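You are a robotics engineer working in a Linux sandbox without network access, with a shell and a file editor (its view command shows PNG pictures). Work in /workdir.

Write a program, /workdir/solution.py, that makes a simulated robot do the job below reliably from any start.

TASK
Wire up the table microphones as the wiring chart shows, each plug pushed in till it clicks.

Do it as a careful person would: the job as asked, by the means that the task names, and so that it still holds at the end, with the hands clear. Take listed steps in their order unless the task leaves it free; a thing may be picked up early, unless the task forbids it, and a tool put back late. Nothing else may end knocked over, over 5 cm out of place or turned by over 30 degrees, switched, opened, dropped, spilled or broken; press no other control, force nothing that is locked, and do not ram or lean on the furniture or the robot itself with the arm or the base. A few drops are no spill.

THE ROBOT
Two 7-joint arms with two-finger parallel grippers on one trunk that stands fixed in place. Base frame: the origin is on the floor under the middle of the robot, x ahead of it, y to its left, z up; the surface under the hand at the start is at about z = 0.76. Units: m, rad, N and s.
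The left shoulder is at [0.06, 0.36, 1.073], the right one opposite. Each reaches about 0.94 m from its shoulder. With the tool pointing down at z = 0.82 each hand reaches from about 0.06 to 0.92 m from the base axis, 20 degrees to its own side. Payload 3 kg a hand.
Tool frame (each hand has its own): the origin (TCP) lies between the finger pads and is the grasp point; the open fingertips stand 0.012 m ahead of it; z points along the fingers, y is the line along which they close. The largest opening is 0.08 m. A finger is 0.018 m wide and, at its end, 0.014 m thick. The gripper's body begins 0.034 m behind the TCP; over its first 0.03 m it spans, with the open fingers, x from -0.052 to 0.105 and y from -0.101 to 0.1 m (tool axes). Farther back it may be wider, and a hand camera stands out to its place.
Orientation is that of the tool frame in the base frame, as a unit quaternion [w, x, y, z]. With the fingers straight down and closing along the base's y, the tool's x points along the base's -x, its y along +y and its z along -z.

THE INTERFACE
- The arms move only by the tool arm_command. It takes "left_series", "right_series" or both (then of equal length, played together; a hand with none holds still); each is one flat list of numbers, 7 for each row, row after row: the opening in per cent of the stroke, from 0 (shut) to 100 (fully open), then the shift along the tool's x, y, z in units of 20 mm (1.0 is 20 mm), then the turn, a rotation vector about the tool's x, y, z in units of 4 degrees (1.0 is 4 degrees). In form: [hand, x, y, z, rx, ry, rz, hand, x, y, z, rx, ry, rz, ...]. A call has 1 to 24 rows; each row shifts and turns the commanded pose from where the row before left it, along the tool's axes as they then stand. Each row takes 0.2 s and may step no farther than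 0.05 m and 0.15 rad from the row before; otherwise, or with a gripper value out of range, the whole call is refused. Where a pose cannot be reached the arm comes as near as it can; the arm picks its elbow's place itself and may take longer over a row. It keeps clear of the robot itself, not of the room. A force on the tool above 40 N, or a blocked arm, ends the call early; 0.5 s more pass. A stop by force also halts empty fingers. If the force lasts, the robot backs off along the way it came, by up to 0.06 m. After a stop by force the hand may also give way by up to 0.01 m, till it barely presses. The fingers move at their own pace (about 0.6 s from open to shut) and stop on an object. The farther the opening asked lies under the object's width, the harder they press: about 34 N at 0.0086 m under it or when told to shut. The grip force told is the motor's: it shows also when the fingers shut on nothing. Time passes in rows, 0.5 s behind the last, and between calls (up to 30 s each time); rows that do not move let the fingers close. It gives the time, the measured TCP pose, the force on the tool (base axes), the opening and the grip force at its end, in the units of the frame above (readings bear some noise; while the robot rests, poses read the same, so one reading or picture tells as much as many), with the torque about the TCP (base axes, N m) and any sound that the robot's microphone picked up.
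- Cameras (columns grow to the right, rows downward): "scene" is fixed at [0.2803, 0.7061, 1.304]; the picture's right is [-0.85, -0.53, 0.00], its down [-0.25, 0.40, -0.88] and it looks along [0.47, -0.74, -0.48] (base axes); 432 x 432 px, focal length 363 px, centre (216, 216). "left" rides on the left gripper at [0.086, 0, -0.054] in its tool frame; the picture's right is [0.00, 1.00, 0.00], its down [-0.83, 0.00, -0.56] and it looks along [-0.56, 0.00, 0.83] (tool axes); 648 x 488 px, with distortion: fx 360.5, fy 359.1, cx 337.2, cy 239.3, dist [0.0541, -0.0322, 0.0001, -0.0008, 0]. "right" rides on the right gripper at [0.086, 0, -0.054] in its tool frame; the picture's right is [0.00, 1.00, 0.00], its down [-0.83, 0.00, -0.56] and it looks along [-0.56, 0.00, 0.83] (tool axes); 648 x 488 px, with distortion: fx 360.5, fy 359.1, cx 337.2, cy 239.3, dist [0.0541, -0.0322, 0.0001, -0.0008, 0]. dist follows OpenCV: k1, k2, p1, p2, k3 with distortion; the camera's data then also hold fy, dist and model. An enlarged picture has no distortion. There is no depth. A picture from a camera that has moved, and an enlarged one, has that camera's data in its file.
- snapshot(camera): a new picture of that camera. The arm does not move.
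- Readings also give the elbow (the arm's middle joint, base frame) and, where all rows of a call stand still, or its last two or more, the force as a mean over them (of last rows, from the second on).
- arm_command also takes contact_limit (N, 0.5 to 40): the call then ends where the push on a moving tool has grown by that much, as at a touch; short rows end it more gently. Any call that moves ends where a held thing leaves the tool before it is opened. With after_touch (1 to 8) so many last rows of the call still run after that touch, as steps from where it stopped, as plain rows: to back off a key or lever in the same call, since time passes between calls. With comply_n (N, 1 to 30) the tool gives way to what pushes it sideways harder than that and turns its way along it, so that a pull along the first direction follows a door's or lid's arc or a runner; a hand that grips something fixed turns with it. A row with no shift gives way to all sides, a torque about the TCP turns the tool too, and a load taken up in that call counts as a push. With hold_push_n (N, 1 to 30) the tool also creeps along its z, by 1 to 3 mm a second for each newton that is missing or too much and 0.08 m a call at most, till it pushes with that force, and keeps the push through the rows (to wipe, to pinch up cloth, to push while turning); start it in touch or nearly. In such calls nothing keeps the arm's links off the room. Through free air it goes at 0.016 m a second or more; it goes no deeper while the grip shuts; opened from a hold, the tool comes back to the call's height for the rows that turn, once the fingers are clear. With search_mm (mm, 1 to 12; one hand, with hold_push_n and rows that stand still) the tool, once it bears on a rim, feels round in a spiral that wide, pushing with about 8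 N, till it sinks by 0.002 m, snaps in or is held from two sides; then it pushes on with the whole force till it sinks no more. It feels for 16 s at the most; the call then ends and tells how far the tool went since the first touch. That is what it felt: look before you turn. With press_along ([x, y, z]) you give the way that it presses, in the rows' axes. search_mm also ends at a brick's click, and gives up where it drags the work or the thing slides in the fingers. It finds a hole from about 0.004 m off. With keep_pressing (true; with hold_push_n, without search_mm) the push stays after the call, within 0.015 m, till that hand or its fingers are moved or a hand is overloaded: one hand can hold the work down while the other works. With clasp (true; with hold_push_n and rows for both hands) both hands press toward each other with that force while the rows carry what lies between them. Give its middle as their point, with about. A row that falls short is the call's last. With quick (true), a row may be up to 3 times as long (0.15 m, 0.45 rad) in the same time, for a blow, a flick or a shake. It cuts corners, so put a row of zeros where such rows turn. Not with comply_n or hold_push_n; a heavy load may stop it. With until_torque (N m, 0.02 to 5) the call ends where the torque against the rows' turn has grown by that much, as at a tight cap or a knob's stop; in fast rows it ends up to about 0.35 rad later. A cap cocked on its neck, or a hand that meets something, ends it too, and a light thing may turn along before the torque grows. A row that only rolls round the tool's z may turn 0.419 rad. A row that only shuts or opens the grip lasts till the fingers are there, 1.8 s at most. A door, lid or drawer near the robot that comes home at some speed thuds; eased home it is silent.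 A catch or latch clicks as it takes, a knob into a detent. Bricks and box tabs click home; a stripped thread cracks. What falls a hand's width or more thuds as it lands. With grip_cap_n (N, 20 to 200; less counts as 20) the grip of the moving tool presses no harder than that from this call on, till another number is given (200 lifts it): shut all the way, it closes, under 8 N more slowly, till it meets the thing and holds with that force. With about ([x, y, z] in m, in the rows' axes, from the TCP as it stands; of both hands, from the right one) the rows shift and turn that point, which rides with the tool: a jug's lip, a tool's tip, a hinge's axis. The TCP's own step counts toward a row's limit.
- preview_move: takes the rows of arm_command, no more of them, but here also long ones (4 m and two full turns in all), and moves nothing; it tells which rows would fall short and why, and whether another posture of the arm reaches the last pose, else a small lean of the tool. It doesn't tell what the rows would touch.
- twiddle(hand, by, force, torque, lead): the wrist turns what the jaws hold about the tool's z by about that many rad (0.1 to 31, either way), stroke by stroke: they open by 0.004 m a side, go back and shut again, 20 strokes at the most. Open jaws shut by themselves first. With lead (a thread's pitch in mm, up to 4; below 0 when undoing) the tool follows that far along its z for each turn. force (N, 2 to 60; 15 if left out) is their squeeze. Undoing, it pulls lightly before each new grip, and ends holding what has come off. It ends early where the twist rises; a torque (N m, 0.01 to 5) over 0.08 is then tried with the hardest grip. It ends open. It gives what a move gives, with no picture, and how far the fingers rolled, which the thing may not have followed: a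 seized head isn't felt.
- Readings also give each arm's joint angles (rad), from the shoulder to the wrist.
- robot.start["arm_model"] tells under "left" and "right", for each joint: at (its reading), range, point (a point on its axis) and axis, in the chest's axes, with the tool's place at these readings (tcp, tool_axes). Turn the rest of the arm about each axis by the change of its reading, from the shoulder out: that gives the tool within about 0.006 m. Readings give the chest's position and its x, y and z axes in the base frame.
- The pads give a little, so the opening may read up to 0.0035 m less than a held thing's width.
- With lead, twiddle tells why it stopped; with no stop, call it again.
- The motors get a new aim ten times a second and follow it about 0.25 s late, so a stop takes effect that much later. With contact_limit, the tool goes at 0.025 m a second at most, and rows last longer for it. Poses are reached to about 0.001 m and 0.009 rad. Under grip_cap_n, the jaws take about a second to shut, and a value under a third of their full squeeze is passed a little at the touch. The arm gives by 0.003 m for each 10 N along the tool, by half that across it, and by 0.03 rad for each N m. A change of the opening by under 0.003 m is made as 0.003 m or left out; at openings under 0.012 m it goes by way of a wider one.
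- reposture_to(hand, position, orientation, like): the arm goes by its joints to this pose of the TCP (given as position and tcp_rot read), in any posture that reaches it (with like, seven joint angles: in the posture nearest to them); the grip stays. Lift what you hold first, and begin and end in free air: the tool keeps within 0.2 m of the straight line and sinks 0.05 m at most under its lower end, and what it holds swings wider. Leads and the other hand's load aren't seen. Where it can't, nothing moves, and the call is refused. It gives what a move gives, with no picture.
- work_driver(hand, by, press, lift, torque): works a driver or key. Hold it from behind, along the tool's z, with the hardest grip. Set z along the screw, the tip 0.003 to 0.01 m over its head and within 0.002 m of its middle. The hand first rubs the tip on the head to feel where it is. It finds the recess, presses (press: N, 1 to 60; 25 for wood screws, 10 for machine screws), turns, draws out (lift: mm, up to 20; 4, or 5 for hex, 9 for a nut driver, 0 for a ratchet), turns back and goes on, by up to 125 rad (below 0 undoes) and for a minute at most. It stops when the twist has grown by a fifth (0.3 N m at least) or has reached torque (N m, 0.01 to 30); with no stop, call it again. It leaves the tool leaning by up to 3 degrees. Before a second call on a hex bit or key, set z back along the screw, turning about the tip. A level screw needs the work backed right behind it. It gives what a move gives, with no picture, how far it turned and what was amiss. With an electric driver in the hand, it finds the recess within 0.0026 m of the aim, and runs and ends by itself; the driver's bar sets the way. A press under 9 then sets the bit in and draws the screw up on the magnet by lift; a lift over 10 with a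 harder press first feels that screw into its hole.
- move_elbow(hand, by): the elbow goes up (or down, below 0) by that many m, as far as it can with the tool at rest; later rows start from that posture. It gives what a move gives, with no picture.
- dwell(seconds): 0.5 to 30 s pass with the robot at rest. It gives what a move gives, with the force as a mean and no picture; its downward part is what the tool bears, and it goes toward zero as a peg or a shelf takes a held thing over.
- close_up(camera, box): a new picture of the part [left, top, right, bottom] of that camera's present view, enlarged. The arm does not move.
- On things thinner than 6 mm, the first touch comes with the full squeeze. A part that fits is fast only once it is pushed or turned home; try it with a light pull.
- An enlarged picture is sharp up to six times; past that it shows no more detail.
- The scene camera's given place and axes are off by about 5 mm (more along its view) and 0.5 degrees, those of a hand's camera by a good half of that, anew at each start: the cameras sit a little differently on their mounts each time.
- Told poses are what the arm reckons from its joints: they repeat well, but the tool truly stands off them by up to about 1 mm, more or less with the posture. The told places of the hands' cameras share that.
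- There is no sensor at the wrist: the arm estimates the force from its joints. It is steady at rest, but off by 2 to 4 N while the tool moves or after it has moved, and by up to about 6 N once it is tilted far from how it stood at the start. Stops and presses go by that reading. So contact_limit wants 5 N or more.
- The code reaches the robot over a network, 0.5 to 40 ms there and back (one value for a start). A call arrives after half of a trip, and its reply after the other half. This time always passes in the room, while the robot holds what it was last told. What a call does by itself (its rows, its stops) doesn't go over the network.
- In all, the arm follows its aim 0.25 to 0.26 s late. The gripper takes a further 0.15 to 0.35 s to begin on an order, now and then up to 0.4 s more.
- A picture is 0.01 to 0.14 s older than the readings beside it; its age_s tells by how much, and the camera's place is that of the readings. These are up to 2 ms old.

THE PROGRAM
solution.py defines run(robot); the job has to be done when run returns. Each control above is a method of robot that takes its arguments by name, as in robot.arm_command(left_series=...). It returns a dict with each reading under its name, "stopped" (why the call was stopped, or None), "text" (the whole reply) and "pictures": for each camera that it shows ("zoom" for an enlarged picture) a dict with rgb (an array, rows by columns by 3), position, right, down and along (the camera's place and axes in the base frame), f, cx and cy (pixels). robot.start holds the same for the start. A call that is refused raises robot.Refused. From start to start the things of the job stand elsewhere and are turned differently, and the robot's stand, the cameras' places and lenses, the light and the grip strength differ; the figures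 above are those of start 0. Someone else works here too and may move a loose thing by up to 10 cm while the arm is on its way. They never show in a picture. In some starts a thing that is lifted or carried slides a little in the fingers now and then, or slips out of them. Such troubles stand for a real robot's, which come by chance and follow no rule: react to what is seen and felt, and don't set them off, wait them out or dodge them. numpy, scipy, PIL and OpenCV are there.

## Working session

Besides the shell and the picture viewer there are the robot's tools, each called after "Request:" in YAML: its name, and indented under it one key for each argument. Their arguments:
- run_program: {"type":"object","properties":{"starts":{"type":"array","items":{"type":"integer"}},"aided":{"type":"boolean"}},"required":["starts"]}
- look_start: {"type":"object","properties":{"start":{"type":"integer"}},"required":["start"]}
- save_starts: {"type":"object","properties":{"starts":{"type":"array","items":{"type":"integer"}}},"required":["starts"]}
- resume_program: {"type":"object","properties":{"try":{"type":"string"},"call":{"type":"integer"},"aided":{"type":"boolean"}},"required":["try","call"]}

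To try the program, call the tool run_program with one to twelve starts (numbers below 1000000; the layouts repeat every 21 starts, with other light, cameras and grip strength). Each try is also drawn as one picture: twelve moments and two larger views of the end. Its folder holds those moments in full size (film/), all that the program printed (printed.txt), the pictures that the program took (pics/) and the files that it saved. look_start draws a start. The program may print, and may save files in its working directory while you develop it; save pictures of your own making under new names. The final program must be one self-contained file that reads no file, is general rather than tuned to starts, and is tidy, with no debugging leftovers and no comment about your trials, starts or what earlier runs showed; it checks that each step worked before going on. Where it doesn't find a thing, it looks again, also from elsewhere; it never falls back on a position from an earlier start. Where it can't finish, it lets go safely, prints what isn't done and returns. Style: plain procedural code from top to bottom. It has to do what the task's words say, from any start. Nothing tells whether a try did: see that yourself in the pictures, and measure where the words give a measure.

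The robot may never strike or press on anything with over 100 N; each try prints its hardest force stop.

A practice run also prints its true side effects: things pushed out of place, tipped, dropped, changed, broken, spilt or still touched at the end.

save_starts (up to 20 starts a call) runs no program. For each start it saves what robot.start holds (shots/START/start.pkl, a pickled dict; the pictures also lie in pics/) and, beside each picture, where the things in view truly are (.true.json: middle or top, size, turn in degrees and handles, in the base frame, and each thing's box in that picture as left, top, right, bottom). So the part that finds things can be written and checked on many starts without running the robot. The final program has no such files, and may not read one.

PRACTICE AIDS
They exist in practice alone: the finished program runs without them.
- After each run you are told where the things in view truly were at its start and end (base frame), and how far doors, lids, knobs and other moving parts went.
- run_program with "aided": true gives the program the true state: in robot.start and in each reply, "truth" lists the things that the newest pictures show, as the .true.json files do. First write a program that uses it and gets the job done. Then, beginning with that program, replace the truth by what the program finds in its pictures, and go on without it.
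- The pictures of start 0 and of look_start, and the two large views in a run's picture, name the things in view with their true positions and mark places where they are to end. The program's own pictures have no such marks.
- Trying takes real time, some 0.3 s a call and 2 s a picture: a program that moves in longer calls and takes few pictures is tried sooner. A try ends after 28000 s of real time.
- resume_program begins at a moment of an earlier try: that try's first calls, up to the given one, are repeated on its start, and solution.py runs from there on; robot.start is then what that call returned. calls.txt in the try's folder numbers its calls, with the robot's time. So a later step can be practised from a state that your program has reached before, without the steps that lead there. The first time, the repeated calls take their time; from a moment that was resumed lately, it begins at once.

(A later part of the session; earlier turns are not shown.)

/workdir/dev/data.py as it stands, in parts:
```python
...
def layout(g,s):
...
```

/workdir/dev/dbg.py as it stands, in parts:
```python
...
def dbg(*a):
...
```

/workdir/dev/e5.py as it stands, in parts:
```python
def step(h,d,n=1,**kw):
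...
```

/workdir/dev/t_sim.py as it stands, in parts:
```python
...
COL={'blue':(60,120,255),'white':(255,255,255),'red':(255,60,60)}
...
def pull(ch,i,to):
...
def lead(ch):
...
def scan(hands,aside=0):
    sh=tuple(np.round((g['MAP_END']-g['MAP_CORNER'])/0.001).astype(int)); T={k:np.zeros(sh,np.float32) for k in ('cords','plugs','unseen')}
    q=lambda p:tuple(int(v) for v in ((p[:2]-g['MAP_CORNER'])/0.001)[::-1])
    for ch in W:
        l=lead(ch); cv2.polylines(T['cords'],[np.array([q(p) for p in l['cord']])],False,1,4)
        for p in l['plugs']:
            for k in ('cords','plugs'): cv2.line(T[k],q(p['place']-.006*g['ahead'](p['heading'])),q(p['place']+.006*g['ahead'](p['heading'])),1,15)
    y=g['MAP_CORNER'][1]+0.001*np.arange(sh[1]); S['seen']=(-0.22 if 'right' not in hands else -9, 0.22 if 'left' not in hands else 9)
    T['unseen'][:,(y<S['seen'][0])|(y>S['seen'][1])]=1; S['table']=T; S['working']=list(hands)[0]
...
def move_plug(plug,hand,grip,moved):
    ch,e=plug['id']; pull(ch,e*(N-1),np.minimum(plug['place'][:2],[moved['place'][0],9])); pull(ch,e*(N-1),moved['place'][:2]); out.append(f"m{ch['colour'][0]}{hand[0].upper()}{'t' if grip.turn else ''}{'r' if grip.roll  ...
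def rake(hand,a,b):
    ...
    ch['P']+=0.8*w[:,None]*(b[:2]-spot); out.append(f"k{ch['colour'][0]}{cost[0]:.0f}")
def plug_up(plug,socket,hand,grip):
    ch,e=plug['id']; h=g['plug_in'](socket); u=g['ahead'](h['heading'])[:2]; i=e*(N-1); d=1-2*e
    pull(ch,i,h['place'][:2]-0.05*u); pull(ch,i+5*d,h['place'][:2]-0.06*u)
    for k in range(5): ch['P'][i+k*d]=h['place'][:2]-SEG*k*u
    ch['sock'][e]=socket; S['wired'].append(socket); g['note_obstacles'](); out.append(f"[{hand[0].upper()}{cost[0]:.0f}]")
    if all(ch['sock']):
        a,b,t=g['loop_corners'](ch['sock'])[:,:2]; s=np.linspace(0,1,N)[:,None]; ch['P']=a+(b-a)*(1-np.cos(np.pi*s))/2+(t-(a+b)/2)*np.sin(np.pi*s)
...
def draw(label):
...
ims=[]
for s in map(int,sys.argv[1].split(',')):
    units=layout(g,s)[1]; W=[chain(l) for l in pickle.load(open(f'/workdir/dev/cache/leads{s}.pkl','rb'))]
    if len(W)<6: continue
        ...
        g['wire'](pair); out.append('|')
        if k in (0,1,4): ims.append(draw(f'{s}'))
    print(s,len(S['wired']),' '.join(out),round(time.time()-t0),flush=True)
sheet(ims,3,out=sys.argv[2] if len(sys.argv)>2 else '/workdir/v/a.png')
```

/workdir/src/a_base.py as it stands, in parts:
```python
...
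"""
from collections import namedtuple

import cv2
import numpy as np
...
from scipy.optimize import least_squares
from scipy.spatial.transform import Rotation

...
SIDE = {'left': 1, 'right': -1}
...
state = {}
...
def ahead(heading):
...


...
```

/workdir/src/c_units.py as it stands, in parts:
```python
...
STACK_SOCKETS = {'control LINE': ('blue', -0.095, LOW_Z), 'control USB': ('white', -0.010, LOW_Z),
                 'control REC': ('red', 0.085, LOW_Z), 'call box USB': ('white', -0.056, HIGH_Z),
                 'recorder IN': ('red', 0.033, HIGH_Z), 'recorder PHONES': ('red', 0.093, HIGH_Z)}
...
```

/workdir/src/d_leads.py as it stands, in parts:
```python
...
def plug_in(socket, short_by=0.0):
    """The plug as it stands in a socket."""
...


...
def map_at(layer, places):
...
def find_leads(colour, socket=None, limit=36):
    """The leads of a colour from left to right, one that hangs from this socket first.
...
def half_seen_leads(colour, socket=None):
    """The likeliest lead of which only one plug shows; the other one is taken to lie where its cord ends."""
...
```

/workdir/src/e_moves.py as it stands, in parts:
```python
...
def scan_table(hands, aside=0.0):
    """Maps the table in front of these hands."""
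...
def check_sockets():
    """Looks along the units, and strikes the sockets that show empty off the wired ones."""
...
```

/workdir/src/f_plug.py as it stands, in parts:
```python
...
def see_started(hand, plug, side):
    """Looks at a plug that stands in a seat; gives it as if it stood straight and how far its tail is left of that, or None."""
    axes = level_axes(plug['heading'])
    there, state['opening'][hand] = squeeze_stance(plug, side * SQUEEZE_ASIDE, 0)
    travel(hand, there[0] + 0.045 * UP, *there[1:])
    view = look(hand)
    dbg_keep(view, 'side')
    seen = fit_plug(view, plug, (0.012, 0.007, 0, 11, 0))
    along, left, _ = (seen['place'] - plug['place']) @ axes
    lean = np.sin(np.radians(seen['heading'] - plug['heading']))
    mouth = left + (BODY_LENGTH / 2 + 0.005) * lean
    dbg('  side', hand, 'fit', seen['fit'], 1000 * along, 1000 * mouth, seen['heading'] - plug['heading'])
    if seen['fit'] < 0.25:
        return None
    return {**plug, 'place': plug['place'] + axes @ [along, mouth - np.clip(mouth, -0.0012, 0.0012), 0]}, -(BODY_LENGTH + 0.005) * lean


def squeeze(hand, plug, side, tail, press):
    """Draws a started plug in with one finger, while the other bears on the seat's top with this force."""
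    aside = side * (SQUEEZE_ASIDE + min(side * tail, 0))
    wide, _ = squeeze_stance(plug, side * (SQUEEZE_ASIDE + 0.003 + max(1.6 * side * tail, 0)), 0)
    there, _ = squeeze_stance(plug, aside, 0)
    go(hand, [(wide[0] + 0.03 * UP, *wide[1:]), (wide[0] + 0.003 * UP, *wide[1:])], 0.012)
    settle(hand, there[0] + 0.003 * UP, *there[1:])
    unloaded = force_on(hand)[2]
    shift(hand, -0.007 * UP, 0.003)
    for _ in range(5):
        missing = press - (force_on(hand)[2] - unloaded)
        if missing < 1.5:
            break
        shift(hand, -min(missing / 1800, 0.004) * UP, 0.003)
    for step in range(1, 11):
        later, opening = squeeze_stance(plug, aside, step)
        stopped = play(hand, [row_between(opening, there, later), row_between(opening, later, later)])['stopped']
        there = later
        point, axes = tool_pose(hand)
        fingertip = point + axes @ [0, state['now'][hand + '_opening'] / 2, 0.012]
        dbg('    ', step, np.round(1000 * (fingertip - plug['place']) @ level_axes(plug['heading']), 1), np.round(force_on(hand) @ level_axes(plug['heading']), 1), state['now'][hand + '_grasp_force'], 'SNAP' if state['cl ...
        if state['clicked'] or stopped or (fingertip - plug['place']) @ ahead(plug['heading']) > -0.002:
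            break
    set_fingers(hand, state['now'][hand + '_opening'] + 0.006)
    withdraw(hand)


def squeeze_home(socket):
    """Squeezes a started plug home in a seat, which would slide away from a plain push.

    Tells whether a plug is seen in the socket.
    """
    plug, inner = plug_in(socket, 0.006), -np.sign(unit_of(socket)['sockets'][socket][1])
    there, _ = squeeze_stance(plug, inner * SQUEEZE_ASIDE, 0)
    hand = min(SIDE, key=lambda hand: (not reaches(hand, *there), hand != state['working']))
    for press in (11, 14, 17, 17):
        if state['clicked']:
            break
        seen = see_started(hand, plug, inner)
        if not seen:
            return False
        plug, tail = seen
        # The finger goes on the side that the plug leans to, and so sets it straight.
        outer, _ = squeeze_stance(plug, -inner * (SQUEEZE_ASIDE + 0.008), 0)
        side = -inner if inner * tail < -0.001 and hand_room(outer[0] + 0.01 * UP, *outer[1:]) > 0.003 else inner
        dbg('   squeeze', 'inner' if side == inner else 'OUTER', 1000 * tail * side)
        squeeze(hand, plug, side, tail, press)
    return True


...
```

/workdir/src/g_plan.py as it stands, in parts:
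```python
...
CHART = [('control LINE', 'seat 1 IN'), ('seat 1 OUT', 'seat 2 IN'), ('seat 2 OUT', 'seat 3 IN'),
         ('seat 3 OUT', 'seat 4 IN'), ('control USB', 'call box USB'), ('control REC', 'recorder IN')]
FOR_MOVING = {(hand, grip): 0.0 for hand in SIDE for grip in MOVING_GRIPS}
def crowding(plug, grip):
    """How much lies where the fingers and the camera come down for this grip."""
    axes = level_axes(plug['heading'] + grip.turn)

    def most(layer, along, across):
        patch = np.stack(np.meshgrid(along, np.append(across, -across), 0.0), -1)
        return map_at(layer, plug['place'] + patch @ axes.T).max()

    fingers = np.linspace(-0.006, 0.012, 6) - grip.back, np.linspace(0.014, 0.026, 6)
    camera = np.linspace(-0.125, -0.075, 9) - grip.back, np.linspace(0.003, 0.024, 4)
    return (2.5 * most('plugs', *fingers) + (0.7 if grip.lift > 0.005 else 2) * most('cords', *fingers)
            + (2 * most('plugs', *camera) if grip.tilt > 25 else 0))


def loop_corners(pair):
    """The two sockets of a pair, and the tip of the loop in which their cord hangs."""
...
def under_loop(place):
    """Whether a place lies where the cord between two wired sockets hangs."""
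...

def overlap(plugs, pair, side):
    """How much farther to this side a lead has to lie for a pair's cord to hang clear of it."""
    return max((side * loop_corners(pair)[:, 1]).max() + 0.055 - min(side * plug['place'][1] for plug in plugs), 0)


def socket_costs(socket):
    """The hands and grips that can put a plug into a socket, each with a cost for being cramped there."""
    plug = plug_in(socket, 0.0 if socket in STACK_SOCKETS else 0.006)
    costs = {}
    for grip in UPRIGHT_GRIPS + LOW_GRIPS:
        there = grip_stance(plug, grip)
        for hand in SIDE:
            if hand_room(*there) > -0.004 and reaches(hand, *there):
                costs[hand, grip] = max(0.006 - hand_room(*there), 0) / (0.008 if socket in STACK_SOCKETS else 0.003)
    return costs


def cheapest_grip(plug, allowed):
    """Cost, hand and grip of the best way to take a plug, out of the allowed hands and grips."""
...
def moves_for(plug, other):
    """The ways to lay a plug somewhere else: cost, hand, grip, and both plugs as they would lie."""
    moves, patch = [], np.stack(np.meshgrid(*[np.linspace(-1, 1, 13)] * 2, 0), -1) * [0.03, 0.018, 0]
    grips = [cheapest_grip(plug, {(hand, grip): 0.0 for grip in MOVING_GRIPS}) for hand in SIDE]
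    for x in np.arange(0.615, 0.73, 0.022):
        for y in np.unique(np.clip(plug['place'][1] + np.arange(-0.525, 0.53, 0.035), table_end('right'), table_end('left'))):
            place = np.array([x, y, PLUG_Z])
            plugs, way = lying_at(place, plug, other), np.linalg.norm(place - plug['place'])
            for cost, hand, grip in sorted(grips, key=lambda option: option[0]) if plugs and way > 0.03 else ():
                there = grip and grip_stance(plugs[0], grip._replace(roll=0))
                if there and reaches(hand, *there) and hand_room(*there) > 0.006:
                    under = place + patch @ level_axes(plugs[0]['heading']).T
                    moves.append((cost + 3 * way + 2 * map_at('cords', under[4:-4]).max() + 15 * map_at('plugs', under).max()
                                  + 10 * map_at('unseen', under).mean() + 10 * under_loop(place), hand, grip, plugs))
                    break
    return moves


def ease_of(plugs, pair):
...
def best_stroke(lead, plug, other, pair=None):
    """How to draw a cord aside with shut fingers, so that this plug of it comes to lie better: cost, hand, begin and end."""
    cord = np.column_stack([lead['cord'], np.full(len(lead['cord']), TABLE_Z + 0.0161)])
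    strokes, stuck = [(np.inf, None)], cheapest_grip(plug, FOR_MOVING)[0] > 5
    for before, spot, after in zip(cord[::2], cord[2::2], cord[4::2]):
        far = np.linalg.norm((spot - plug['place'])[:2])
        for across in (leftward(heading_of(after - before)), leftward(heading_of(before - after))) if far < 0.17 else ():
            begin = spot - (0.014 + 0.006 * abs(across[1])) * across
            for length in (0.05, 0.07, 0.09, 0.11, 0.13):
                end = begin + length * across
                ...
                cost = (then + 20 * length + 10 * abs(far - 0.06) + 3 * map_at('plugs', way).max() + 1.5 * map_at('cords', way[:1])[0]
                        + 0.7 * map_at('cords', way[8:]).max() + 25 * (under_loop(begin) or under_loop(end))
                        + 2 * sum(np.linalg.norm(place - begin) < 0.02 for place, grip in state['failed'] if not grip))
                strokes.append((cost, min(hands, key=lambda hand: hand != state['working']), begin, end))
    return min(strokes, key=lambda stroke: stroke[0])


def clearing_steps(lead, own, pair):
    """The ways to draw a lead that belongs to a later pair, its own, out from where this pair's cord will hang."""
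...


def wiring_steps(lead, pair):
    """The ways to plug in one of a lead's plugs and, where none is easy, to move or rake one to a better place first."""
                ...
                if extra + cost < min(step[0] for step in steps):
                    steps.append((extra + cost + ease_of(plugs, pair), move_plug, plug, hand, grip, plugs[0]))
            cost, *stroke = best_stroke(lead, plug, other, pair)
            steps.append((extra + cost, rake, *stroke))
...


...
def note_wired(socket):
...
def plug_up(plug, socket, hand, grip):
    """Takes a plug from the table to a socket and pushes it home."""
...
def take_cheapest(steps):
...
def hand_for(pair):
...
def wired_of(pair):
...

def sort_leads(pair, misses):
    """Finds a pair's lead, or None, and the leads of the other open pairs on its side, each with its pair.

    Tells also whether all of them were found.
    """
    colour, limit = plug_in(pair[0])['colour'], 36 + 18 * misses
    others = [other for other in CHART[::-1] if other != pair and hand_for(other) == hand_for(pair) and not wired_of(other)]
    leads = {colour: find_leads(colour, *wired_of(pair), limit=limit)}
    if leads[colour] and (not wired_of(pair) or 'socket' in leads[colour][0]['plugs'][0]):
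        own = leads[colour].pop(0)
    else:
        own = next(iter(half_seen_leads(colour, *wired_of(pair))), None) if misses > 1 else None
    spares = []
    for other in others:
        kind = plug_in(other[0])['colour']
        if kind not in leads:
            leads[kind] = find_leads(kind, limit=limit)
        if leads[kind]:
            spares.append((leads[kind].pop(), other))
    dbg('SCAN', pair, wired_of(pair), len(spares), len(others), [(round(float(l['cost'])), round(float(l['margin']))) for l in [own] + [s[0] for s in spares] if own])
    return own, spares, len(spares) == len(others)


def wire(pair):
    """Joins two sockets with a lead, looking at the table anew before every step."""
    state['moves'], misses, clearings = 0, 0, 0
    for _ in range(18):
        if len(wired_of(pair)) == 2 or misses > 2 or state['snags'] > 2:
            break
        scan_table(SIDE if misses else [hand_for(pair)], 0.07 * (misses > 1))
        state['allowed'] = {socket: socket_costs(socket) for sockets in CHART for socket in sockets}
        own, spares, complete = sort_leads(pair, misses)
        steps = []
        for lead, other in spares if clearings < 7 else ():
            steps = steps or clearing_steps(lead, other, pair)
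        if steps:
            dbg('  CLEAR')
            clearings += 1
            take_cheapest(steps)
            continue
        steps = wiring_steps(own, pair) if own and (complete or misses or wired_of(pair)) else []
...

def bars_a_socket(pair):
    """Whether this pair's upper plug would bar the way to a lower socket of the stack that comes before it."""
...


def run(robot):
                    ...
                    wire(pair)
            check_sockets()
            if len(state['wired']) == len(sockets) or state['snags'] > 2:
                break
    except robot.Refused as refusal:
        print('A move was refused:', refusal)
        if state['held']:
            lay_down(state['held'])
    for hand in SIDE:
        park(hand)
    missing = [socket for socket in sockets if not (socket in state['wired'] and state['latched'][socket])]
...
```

View /workdir/v/a.png

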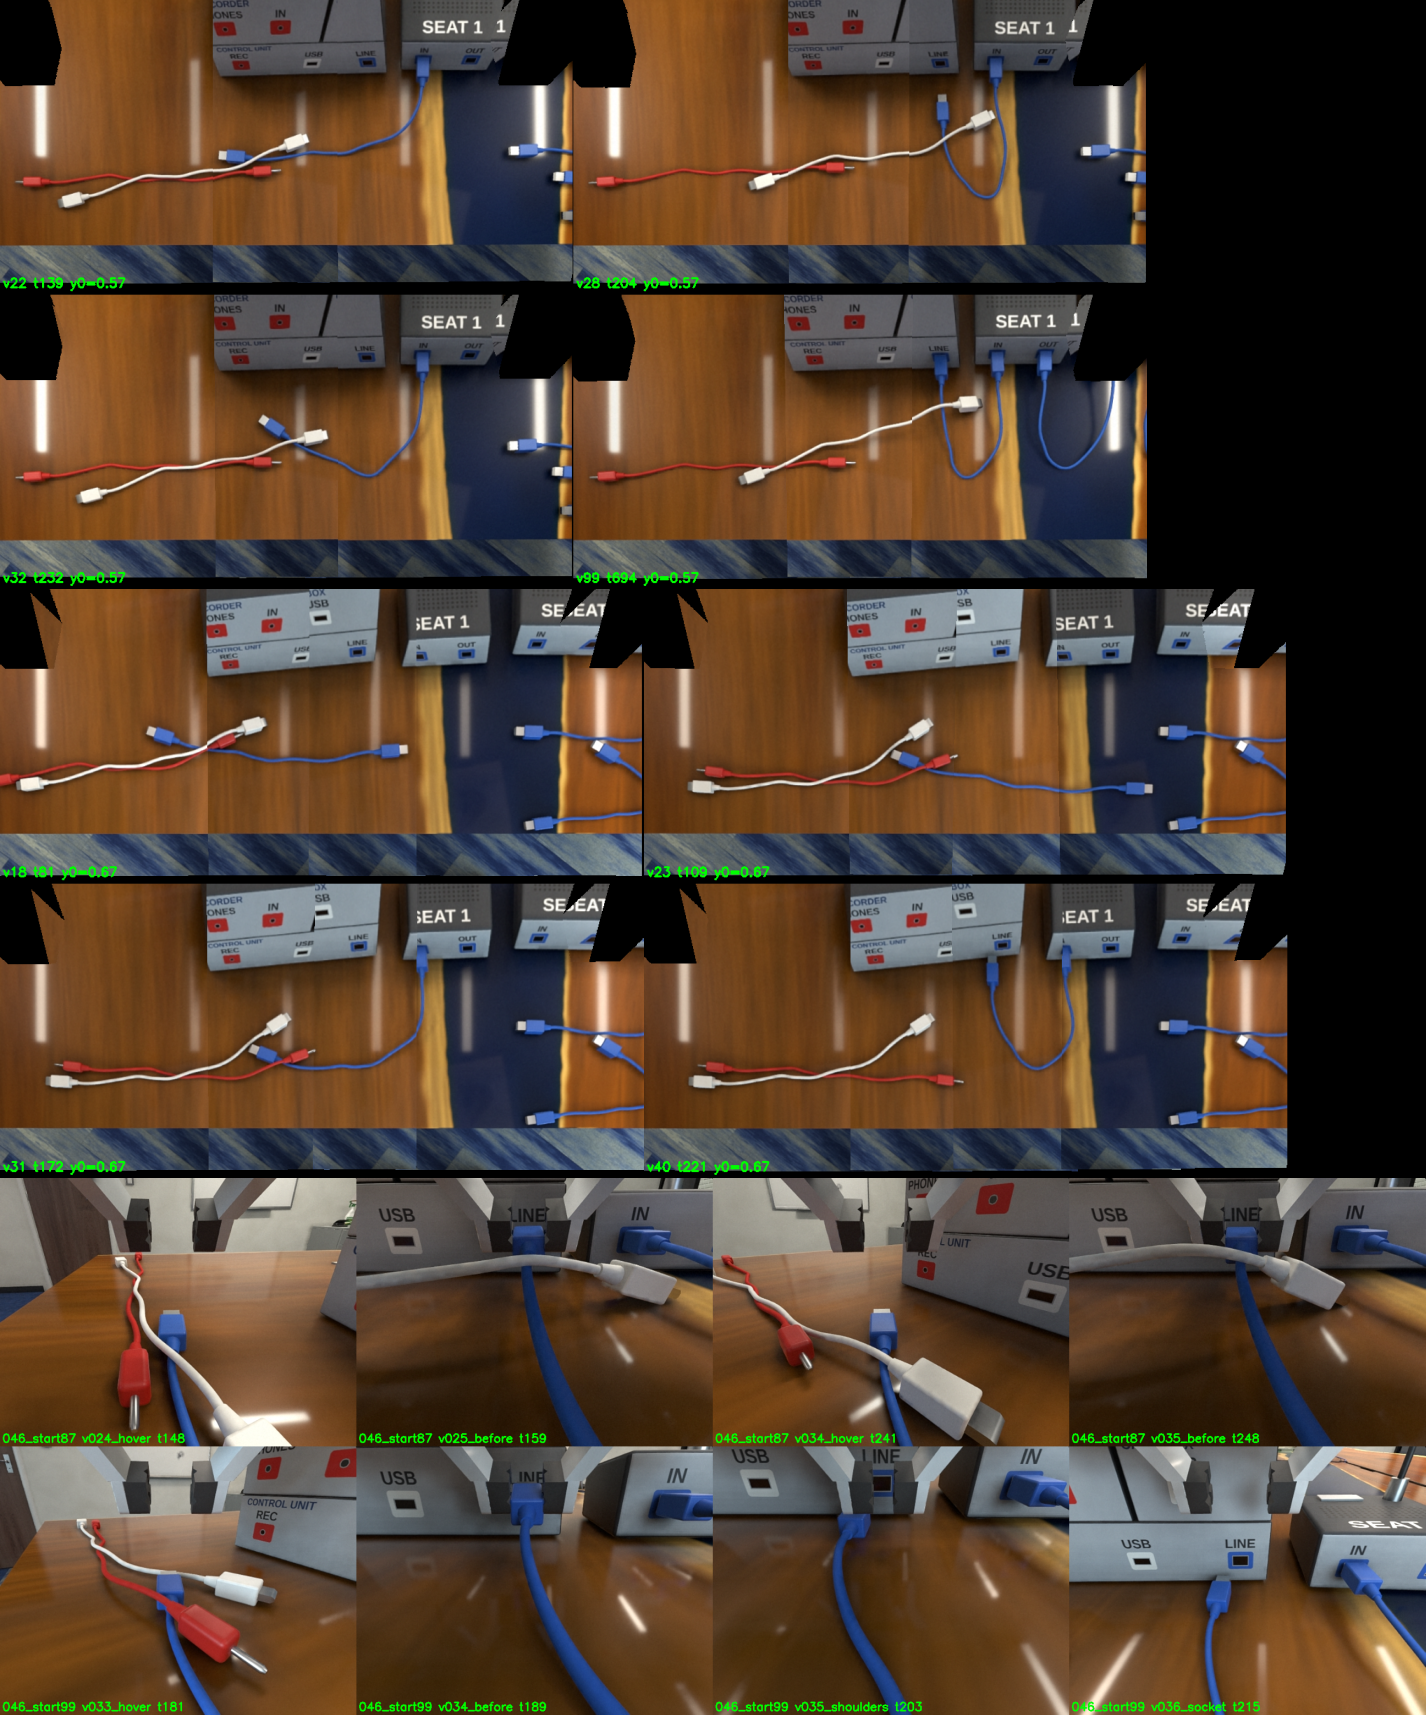

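```bash
cd /workdir && python3 - <<'E'
def sub(f, a, b):
    s=open(f).read(); assert s.count(a)==1, (f,a,s.count(a))
    open(f,'w').write(s.replace(a,b))
def cut(f,a,b,new):
    s=open(f).read(); i=s.index(a); j=s.index(b,i); open(f,'w').write(s[:i]+new+s[j:])
G='src/g_plan.py'; F='src/f_plug.py'
sub('src/a_base.py','from scipy.spatial.transform','from scipy.spatial.distance import cdist\nfrom scipy.spatial.transform')
sub(G,"return (2.5 * most('plugs', *fingers)","return (6 * most('plugs', *fingers)")
cut(G,'def overlap(','def socket_costs','''def side_of(pair, other):
    return np.sign(loop_corners(pair)[:, 1].mean() - loop_corners(other)[:, 1].mean())


def overlap(lead, pair):
    """How much farther toward its own pair a lead has to lie for another pair's cord to hang clear of it."""
    side = side_of(lead['pair'], pair)
    return max((side * loop_corners(pair)[:, 1]).max() + 0.055 - min(side * plug['place'][1] for plug in lead['plugs']), 0)


def outline(lead):
    ends = [plug['place'] + along * ahead(plug['heading']) for plug in lead['plugs'] for along in np.linspace(-0.02, 0.02, 7)]
    return np.vstack([lead['cord'], np.array(ends)[:, :2]])


def drawn_straight(lead, plugs):
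    return {**lead, 'plugs': plugs, 'cord': np.linspace(plugs[0]['place'], plugs[1]['place'], 60)[:, :2], 'unsure': 0.011}


def tangle(lead, other):
    """How far two leads that lie on each other have to be drawn apart along the table."""
    one, two = outline(lead), outline(other)
    touching = np.clip((0.012 + lead.get('unsure', 0) - cdist(one, two).min()) / 0.008, 0, 1)
    return touching * (min(one[:, 1].max(), two[:, 1].max()) - max(one[:, 1].min(), two[:, 1].min()) + 0.04)


def others_than(lead):
    return [other for other in state['leads'] if other['pair'] != lead['pair']]


def hindrance(lead, pair):
    """How much the way that a lead lies stands against wiring this pair."""
    if lead['pair'] == pair:
        return 60 * sum(tangle(lead, other) for other in others_than(lead))
    return 100 * overlap(lead, pair) + 60 * sum(tangle(lead, other) for other in others_than(lead) if other['pair'] == pair)


''')
sub(G,"    for x in np.arange(0.615, 0.73, 0.022):","    for x in np.arange(0.593, 0.75, 0.022):")
sub(G,"+ 10 * map_at('unseen', under).mean() + 10 * under_loop(place), hand, grip, plugs))","+ 10 * map_at('unseen', under).mean() + 10 * under_loop(place) + 2 * (x < 0.6), hand, grip, plugs))")
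sub(G,'''    strokes, stuck = [(np.inf, None)], cheapest_grip(plug, FOR_MOVING)[0] > 5
''','''    strokes, stuck = [(np.inf, None)], cheapest_grip(plug, FOR_MOVING)[0] > 5
    foreign = np.vstack([np.zeros((1, 2)), *map(outline, others_than(lead))])
''')
sub(G,'''                        + 0.7 * map_at('cords', way[8:]).max() + 25 * (under_loop(begin) or under_loop(end))
''','''                        + 0.7 * map_at('cords', way[8:]).max() + 25 * (under_loop(begin) or under_loop(end))
                        + 200 * np.clip(0.035 - cdist([moved['place'][:2], end[:2]], foreign).min(), 0, 0.02)
''')
cut(G,'def clearing_steps','def wiring_steps','''def clearing_steps(lead, pair):
    """The ways to draw a later lead out from where a pair's cord will hang, or that one and the pair's own apart."""
    before, steps = hindrance(lead, pair), []
    if before < 1.5 or 'socket' in lead['plugs'][0]:
        return []
    if lead['pair'] == pair:
        side = side_of(pair, max(others_than(lead), key=lambda other: tangle(lead, other))['pair'])
    else:
        side = side_of(lead['pair'], pair)
    other, plug = sorted(lead['plugs'], key=lambda plug: side * plug['place'][1])
    for cost, hand, grip, plugs in moves_for(plug, other):
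        moved = drawn_straight(lead, plugs)
        if hindrance(moved, pair) < max(before - 3, 0.5):
            later = max([overlap(moved, earlier) for earlier in CHART[:CHART.index(lead['pair'])]], default=0)
            cost += (hindrance(moved, pair) + 25 * later + 15 * sum(tangle(moved, rival) for rival in others_than(lead))
                     + 0.6 * min(ease_of(plugs, lead['pair']), 12))
            steps.append((cost, move_plug, plug, hand, grip, plugs[0]))
    if cheapest_grip(plug, FOR_MOVING)[0] > 5:
        cost, *stroke = best_stroke(lead, plug, other)
        steps.append((cost + 6, rake, *stroke))
    return [step for step in steps if step[0] < 32]


''')
sub(G,'''                    steps.append((extra + cost + ease_of(plugs, pair), move_plug, plug, hand, grip, plugs[0]))
''','''                    cost += ease_of(plugs, pair) + hindrance(drawn_straight(lead, plugs), pair) / 3
                    steps.append((extra + cost, move_plug, plug, hand, grip, plugs[0]))
''')
cut(G,'def sort_leads','def bars_a_socket','''def sort_leads(pair, misses):
    """Finds a lead for this pair and for each other open pair on its side; gives this pair's, or None.

    It is None too at a first look that does not show them all.
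    """
    colour, limit = plug_in(pair[0])['colour'], 36 + 18 * misses
    others = [other for other in CHART[::-1] if other != pair and hand_for(other) == hand_for(pair) and not wired_of(other)]
    found, own = {colour: find_leads(colour, *wired_of(pair), limit=limit)}, []
    if found[colour] and (not wired_of(pair) or 'socket' in found[colour][0]['plugs'][0]):
        own = [found[colour].pop(0)]
    elif misses > 1:
        own = half_seen_leads(colour, *wired_of(pair))
    state['leads'] = [{**lead, 'pair': pair} for lead in own]
    for other in others:
        colour = plug_in(other[0])['colour']
        if colour not in found:
            found[colour] = find_leads(colour, limit=limit)
        if found[colour]:
            state['leads'].append({**found[colour].pop(), 'pair': other})
    dbg('SCAN', pair, wired_of(pair), len(state['leads']) - len(own), len(others), [(round(float(l['cost'])), round(float(l['margin'])), round(float(hindrance(l, pair)))) for l in state['leads']] if own else [])
    return state['leads'][0] if own and (len(state['leads']) > len(others) or misses or wired_of(pair)) else None


def wire(pair):
    """Joins two sockets with a lead, looking at the table anew before every step."""
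    state['moves'], misses, clearings = 0, 0, 0
    for _ in range(20):
        if len(wired_of(pair)) == 2 or misses > 2 or state['snags'] > 2:
            break
        scan_table(SIDE if misses else [hand_for(pair)], 0.07 * (misses > 1))
        state['allowed'] = {socket: socket_costs(socket) for sockets in CHART for socket in sockets}
        own = sort_leads(pair, misses)
        steps = [step for lead in state['leads'] if clearings < 8 for step in clearing_steps(lead, pair)]
        if steps:
            dbg('  CLEAR')
            clearings += 1
            take_cheapest(steps)
            continue
        steps = wiring_steps(own, pair) if own else []
        misses = 0 if steps else misses + 1
        if steps and take_cheapest(steps) is not plug_up:
            state['moves'] += 1


''')
sub(F,"    if seen['fit'] < 0.25:\n        return None\n    return {**plug, 'place': plug['place'] + axes @ [along","    if seen['fit'] < 0.29:\n        return None\n    return {**plug, 'place': plug['place'] + axes @ [along")
sub(F,'''    for press in (11, 14, 17, 17):
        if state['clicked']:
            break
''','''    for press in (11, 14, 17, 17):
''')
sub(F,'''        squeeze(hand, plug, side, tail, press)
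    return True
''','''        squeeze(hand, plug, side, tail, press)
        if state['clicked']:
            return True
    return see_started(hand, plug, inner) is not None
''')
sub(G,'''            check_sockets()
            if len(state['wired']) == len(sockets) or state['snags'] > 2:
''','''            check_sockets()
            for socket in state['wired'][:]:
                if not state['latched'][socket] and socket not in STACK_SOCKETS:
                    state['wired'].remove(socket)
                    state['clicked'] = False
                    if squeeze_home(socket):
                        note_wired(socket)
            if len(state['wired']) == len(sockets) or state['snags'] > 2:
''')
sub('dev/t_sim.py',"        if k in (0,1,4): ims.append(draw(f'{s}'))\n","")
sub('dev/t_sim.py',"def plug_up(plug,socket,hand,grip):\n","def plug_up(plug,socket,hand,grip):\n    if len(S['wired']) in (0,2,8): ims.append(draw(str(LAY)))\n")
sub('dev/t_sim.py',"    units=layout(g,s)[1]; W=","    LAY=s; units=layout(g,s)[1]; W=")
E
grep -h "side .* fit" runs/04[56]_*/log.txt | awk '{print $5}' | sort -n | head -12 | tr '\n' ' '
(python3 dev/t_sim.py 1,2,3,4,5,6,7,8,9,10 v/b.png > /tmp/o1 2>&1 &) ; python3 dev/t_sim.py 11,12,13,14,15,16,17,18,19; sleep 25; cat /tmp/o1
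```

```text
0.253 0.254 0.421 0.437 0.445 0.448 0.45 0.454 0.457 0.457 0.458 0.459 11 12 mrL3 mwLr5 mbRr6 [L2] [L0] | mbR1 [R2] [R0] | mbR1 mbRt6 [R1] [R0] | [R1] [R0] | mrL18 [L4] [L0] | [L4] [L0] | 10
12 12 mrL3 mwL3 kb11 mbLr7 [L2] [L0] | mbRr2 mbRr5 kb5 [R0] [R0] | mbR0 [R1] [R0] | mbR4 [R1] [R0] | [L3] [L0] | [L3] [L0] | 18
13 12 mwL6 mrL7 kb12 [L11] kb6 [L1] | kb14 mbRr3 [R1] [R0] | [R1] [R0] | [R1] [R0] | mwL7 [L4] [L0] | [L3] [L0] | 5
14 12 mwL3 mrLt9 kb9 [L5] kb5 [L1] | [R1] [R0] | mbR2 mbR4 [R0] [R0] | [R1] [R0] | kw13 kw13 mrL8 kw13 mwL3 mwL6 [L1] [L0] | [L4] [L0] | 12
15 12 mbL2 mrL3 mwLt6 [L2] [L0] | mbR1 mbRt5 [R1] [R0] | mbR0 mbR0 mbR1 [R0] [R0] | [R1] [R0] | [L4] [L0] | [L3] [L0] | 15
16 12 mrLr7 mbLr3 mwLr9 [L5] [L1] | mbRr2 mbR2 mbR10 mbR1 [R1] [R0] | [R2] mbRt4 [R0] | [R2] [R0] | kw8 mwL10 [L2] [L0] | [L3] [L0] | 11
17 12 mwL2 mrL6 kb11 kb9 [L3] mbLt8 [L1] | [R1] [R0] | mbRtr2 [R1] [R0] | kb5 [R2] [R0] | mwL12 [L2] [L0] | [L3] [L0] | 7
18 12 mrL3 mwLt3 [L9] kb10 mwL15 [L1] | mbR1 mbRtr9 mbRr6 [R0] [R0] | [R1] [R0] | [R1] [R0] | mwLr6 [L7] [L0] | [L3] [L0] | 10
19 12 mrL3 mwLt3 kb11 mbL7 [L2] [L0] | mbR1 [R1] [R0] | mbR1 mbRtr8 [R1] [R0] | [R1] [R0] | [L3] [L0] | [L3] [L0] | 9
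1 12 mrL3 mbRt13 mwLtr10 mbLr6 [R1] [L0] | mbR0 mbRr7 [R2] [R0] | mbR1 [R0] [R0] | [R0] [R0] | kw8 [L5] [L0] | [L3] [L0] | 15
2 12 mrL3 mwLt3 mbLr13 [L9] kb11 mwL14 [L1] | mbR1 mbRr5 [R0] [R0] | kb13 mbRr7 mbRr6 [R0] [R0] | [R1] [R0] | mrL19 mwRtr7 mwL22 [R2] [L0] | [L4] [L0] | 18
3 12 mrL4 mwLtr10 [L4] [L1] | mbR3 [R1] [R0] | mbR1 [R0] [R0] | [R1] [R0] | kw9 mwRt5 mwL8 mwL14 [L2] [L0] | [L3] [L0] | 7
4 12 mrLr4 mbLr5 mwLt8 kb7 [L3] [L1] | mbRr2 [R1] [R0] | [R1] [R0] | [R1] [R0] | [L17] kw14 kw8 [L0] | [L3] [L0] | 9
5 12 mrL4 mwLt12 kb13 [L9] kb7 [L1] | [R1] [R0] | mbR1 mbRr8 mbRr4 [R0] [R0] | [R1] [R0] | kw13 mwL11 mwL14 mrL2 [L2] [L0] | [L4] [L0] | 12
6 12 mrL10 mbRtr6 mbRt10 mbR15 kw18 mwL8 mbLr8 [L3] [L2] | mbR5 [R1] [R0] | mbRr7 kb6 [R2] [R1] | [R1] [R0] | mwL4 mwL5 mwL8 [L5] [L0] | [L6] kr4 [L0] | 17
7 12 mwL3 mrL5 kb12 kb9 [R4] [L1] | mbRr6 [R0] [R0] | mbR1 [R0] [R0] | [R0] [R0] | [L4] [L0] | [L4] [L0] | 9
8 12 mrL5 mwLt7 kb11 [L8] kb9 [L2] | [R1] [R0] | mbRr2 mbRtr2 mbR1 [R4] mbRr4 mbRt5 [R0] | [R2] [R0] | [L4] [L1] | [L3] [L0] | 8
9 12 mwLt6 mrLt7 [L1] [L0] | mbRr3 kb9 mbR5 [R2] [R0] | [R1] [R0] | [R1] [R0] | mwL3 [L4] [L0] | [L3] [L0] | 9
10 12 mwL2 mrL8 kb10 [L5] mbRr9 [R1] | mbR1 [R0] [R0] | mbR1 mbRr5 [R1] [R0] | [R1] [R0] | [L4] [L1] | kr7 [L3] [L0] | 11
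```

View /workdir/v/b.png

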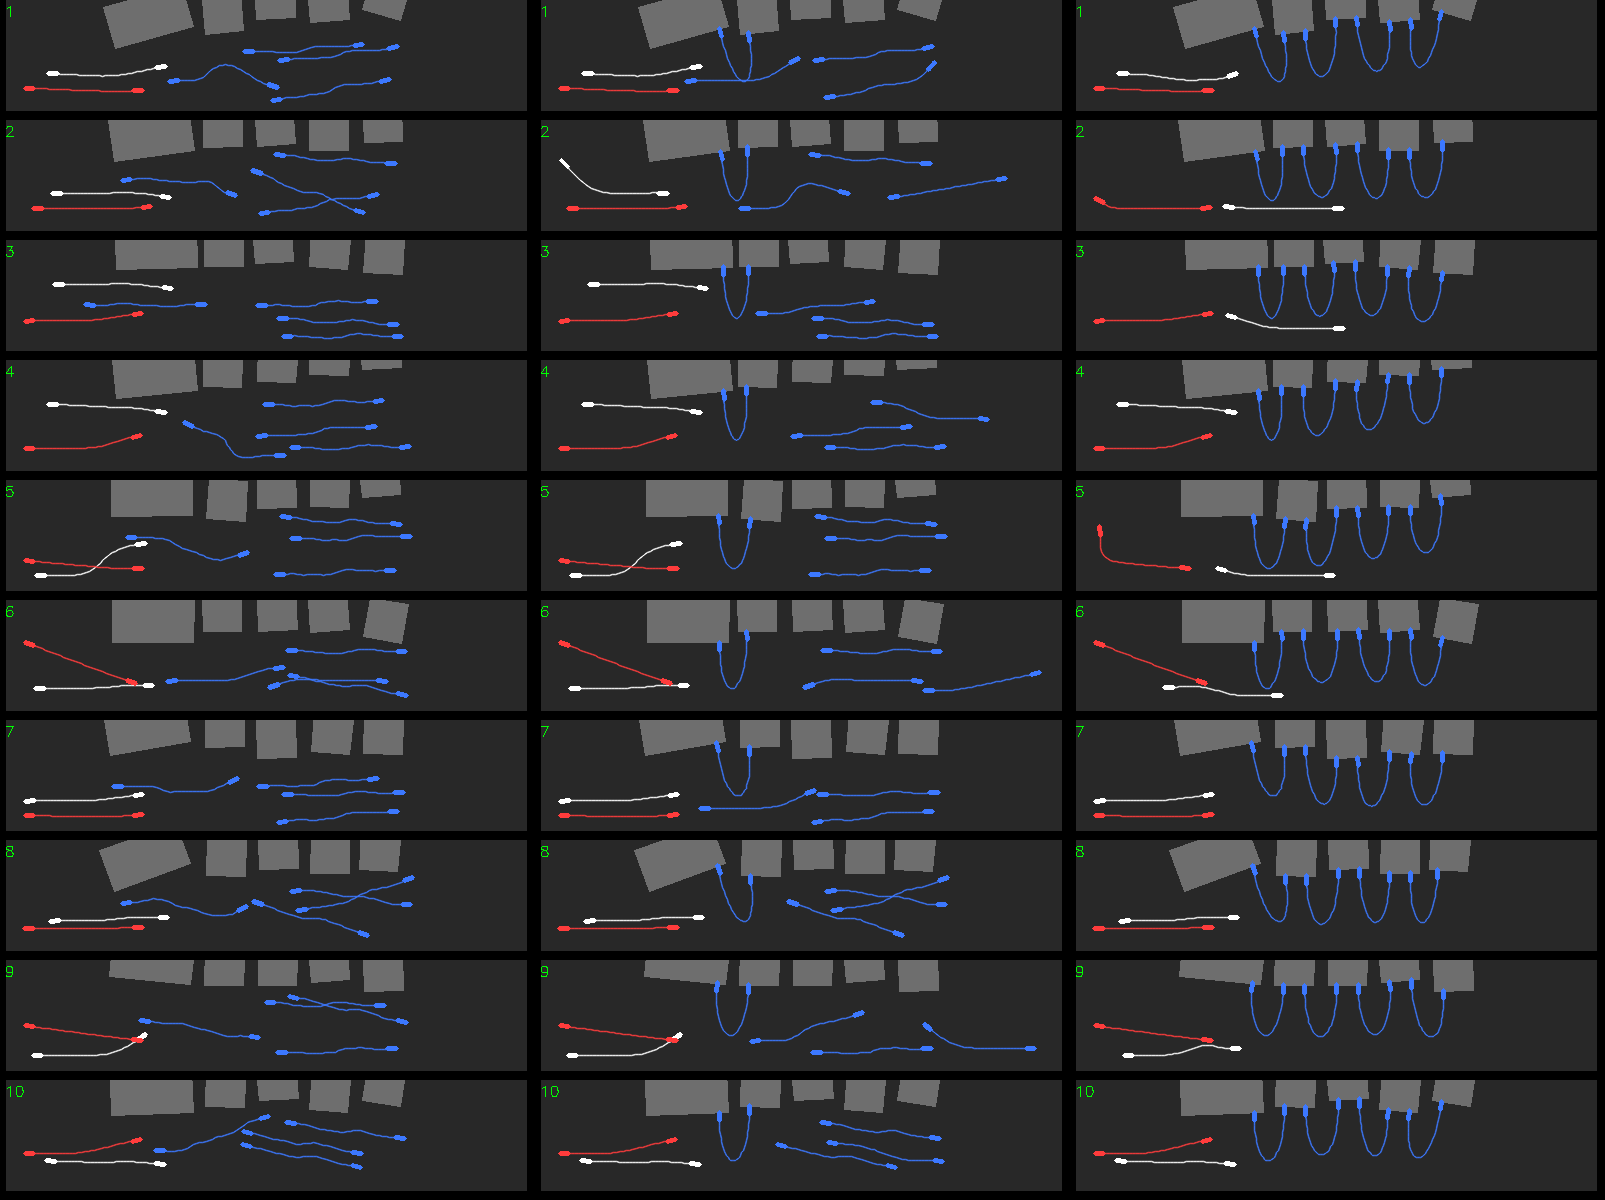

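```bash
cd /workdir && python3 - <<'E'
def sub(f, a, b):
    s=open(f).read(); assert s.count(a)==1, (f,a,s.count(a))
    open(f,'w').write(s.replace(a,b))
def cut(f,a,b,new):
    s=open(f).read(); i=s.index(a); j=s.index(b,i); open(f,'w').write(s[:i]+new+s[j:])
G='src/g_plan.py'
cut(G,'def outline(','def socket_costs','''def outline(lead):
    ends = [plug['place'] + along * ahead(plug['heading']) for plug in lead['plugs'] for along in np.linspace(-0.022, 0.013, 12)]
    return np.vstack([lead['cord'], np.array(ends)[:, :2]])


def drawn_straight(lead, plugs):
    return {**lead, 'plugs': plugs, 'cord': np.linspace(plugs[0]['place'], plugs[1]['place'], 60)[:, :2]}


def others_than(lead):
    return [other for other in state['leads'] if other['pair'] != lead['pair']]


def covered_by(lead, other):
    """Whether another lead crosses this one and is not seen to lie beneath it."""
    colour, points = lead['plugs'][0]['colour'], outline(lead)
    crossing = points[cdist(points, outline(other)).min(1) < 0.004]
    return len(crossing) > 0 and (colour == other['plugs'][0]['colour'] or map_at(colour, crossing).min() < 0.6)


def tangle(lead, other):
    """How far two leads that would lie on each other, or nearly, have to be drawn apart along the table."""
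    one, two = outline(lead), outline(other)
    touching = np.clip((0.021 - cdist(one, two).min()) / 0.014, 0, 1)
    return touching * (min(one[:, 1].max(), two[:, 1].max()) - max(one[:, 1].min(), two[:, 1].min()) + 0.04)


''')
cut(G,'def clearing_steps','def wiring_steps','''def drawing_steps(lead, side, fault):
    """The ways to draw a lead to one side so as to lessen a fault, which is a length measured on a lead."""
    other, plug = sorted(lead['plugs'], key=lambda plug: side * plug['place'][1])
    steps, earlier = [], [pair for pair in CHART[:CHART.index(lead['pair'])] if len(wired_of(pair)) < 2]
    for cost, hand, grip, plugs in moves_for(plug, other):
        moved = drawn_straight(lead, plugs)
        if fault(moved) < max(0.6 * fault(lead), fault(lead) - 0.05):
            cost += (100 * fault(moved) + 25 * max([overlap(moved, pair) for pair in earlier], default=0)
                     + 25 * sum(tangle(moved, rival) for rival in others_than(lead)) + 0.6 * min(ease_of(plugs, lead['pair']), 12))
            steps.append((cost, move_plug, plug, hand, grip, plugs[0]))
    if cheapest_grip(plug, FOR_MOVING)[0] > 5:
        cost, *stroke = best_stroke(lead, plug, other)
        steps.append((cost + 8, rake, *stroke))
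    return steps


def clearing_steps(pair):
    """The ways to draw a later lead out from where a pair's cord will hang, or else off the pair's own lead."""
    spares = [lead for lead in state['leads'] if lead['pair'] != pair]
    for lead in spares:
        if overlap(lead, pair) > 0.015:
            steps = drawing_steps(lead, side_of(lead['pair'], pair), lambda moved: overlap(moved, pair))
            if any(step[0] < 32 for step in steps):
                return steps
    steps = []
    for own, lead in product(state['leads'], spares):
        if own['pair'] == pair and covered_by(own, lead):
            steps += drawing_steps(lead, side_of(lead['pair'], pair), lambda moved: tangle(moved, own))
            if not wired_of(pair):
                steps += drawing_steps(own, side_of(pair, lead['pair']), lambda moved: tangle(moved, lead))
    return [step for step in steps if step[0] < 20]


''')
sub(G,"cost += ease_of(plugs, pair) + hindrance(drawn_straight(lead, plugs), pair) / 3","cost += ease_of(plugs, pair) + 15 * sum(tangle(drawn_straight(lead, plugs), rival) for rival in others_than(lead))")
sub(G,"steps = [step for lead in state['leads'] if clearings < 8 for step in clearing_steps(lead, pair)]","steps = clearing_steps(pair) if clearings < 8 else []")
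sub(G,"round(float(hindrance(l, pair))))","int(covered_by(state['leads'][0], l)) if l['pair'] != pair else 0)")
sub('src/a_base.py','from collections import namedtuple\n','from collections import namedtuple\nfrom itertools import product\n')
sub('dev/t_sim.py',"for k in ('cords','plugs','unseen')}","for k in ('cords','plugs','unseen','blue','white','red')}")
sub('dev/t_sim.py',"        for p in l['plugs']:\n            for k in ('cords','plugs')","        for c in COL: cv2.polylines(T[c],[np.array([q(p) for p in ch['P']])],False,float(c==ch['colour']),5)\n        for p in l['plugs']:\n            for k in ('cords','plugs')")
sub('dev/t_sim.py',"    ch,e=plug['id']; pull(ch,e*(N-1),np.min","    ch,e=plug['id']; W.sort(key=lambda c:c is ch); pull(ch,e*(N-1),np.min")
E
(python3 dev/t_sim.py 1,2,3,4,5,6,7,8,9,10 v/b.png > /tmp/o1 2>&1 &) ; python3 dev/t_sim.py 11,12,13,14,15,16,17,18,19; sleep 25; cat /tmp/o1
```

```text
11 12 mrL3 mwLr5 mbRr6 [L2] [L0] | mbR1 [R2] [R0] | mbR1 mbRt6 [R1] [R0] | [R1] [R0] | mrL8 [L4] [L0] | [L4] [L0] | 10
12 12 mrL3 mwL3 kb11 mbLr7 kb7 [L1] [L0] | mbRr2 mbRr5 kb5 [R0] [R0] | mbR1 [R1] [R0] | [R0] [R0] | [L4] [L1] | [L3] [L0] | 15
13 12 mrL7 mwL4 kb12 [L11] kb6 [L1] | kb16 mbRr3 [R1] [R0] | [R1] [R0] | [R1] [R0] | [L4] [L1] | [L3] [L0] | 4
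14 12 mrLt4 mwL8 kb9 [L5] kb5 [L1] | [R1] [R0] | mbR2 mbR1 [R0] [R0] | mbRt5 [R1] mbRt5 [R0] | kw8 [L3] [L0] | [L3] [L0] | 11
15 12 mrL5 mwLt10 mbL2 [L2] [L0] | mbRt4 [R1] [R0] | mbR1 [R0] [R0] | [R0] [R0] | mrL3 [L4] [L0] | [L4] [L0] | 8
16 12 mrLr7 mwLr9 mbLr7 [L5] [L1] | mbRr2 kb10 [R5] [R2] | [R1] [R0] | mbRr4 [R0] mbRt5 [R0] | kw12 [L12] [L0] | [L3] [L0] | 14
17 12 mrL5 mwL9 kb11 kb9 [L3] mbLt8 [L1] | [R1] [R0] | mbRtr2 [R1] [R0] | kb5 [R2] [R0] | mrL15 mwL3 [L5] [L0] | [L3] [L0] | 9
18 12 mrL3 mwLt3 [L9] kb10 mwL18 [L1] | mbR1 mbRtr9 mbRr6 [R0] [R0] | [R1] [R0] | [R1] [R0] | mwLr6 [L7] [L0] | [L3] [L0] | 13
19 12 mrL3 mwLt3 kb11 mbL7 [L2] [L0] | mbR1 [R1] [R0] | mbR1 mbRtr8 mbRr6 [R0] [R0] | [R1] [R0] | [L3] [L0] | [L3] [L0] | 13
1 12 mrL3 mwLtr11 kb11 [L6] kb5 [L0] | mbR0 mbRr7 mbR7 [R3] [R0] | mbR1 [R0] [R0] | [R0] [R0] | kw13 [L6] [L0] | [L3] [L0] | 14
2 12 mrL3 mwLt3 mbLr13 [L9] kb10 [L3] | mbR1 mbRr5 [R0] [R0] | mbRtr12 mbR3 kb16 [R1] [R0] | [R0] [R0] | mrL9 [L3] [L0] | [L4] [L0] | 10
3 12 mrL4 mwLtr10 [L4] [L1] | mbR3 [R1] [R0] | mbR1 [R0] [R0] | [R1] [R0] | kw9 [L5] [L0] | [L3] [L0] | 8
4 12 mrLr4 mwLt8 mbLr5 kb7 [L3] [L1] | mbRr2 [R1] [R0] | [R1] [R0] | [R1] [R0] | kw17 kw11 [L6] [L1] | [L3] [L0] | 10
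5 12 mrL4 mwLt10 kb13 [L9] kb7 [L1] | [R1] [R0] | mbR1 mbRr8 mbRr2 [R0] [R0] | [R1] [R0] | kw9 [L4] [L0] | [L3] [L0] | 10
6 12 mrL9 kw20 mwL16 mbRtr4 kb7 [L4] [L2] | mbR5 [R1] [R0] | mbR1 mbRr7 kb6 [R2] [R1] | [R1] [R0] | [L4] kw6 [L1] | [L3] [L0] | 13
7 12 mrL3 mwL4 kb13 mbL9 [L9] kb9 [L1] | mbRr6 [R0] [R0] | mbR1 [R0] [R0] | [R0] [R0] | [L4] [L0] | [L3] [L0] | 8
8 12 mrL5 mwLt6 kb11 [L8] kb9 [L2] | [R1] [R0] | mbRtr2 mbRr2 mbR6 [R3] kb6 [R0] | mbRtr5 [R0] [R0] | [L4] [L1] | [L3] [L0] | 11
9 12 mrLt4 mwLtr11 [L4] [L1] | mbRr3 kb9 mbR1 [R2] [R0] | [R1] [R0] | mbRr4 [R1] mbRt5 mbRt6 [R0] | [L4] [L1] | [L3] [L0] | 12
10 12 mrL7 mwL7 kb10 [L5] mbRr9 [R1] | mbR1 [R0] [R0] | mbR1 mbRr5 [R1] [R0] | [R1] [R0] | [L4] [L0] | kr7 [L3] [L0] | 9
```

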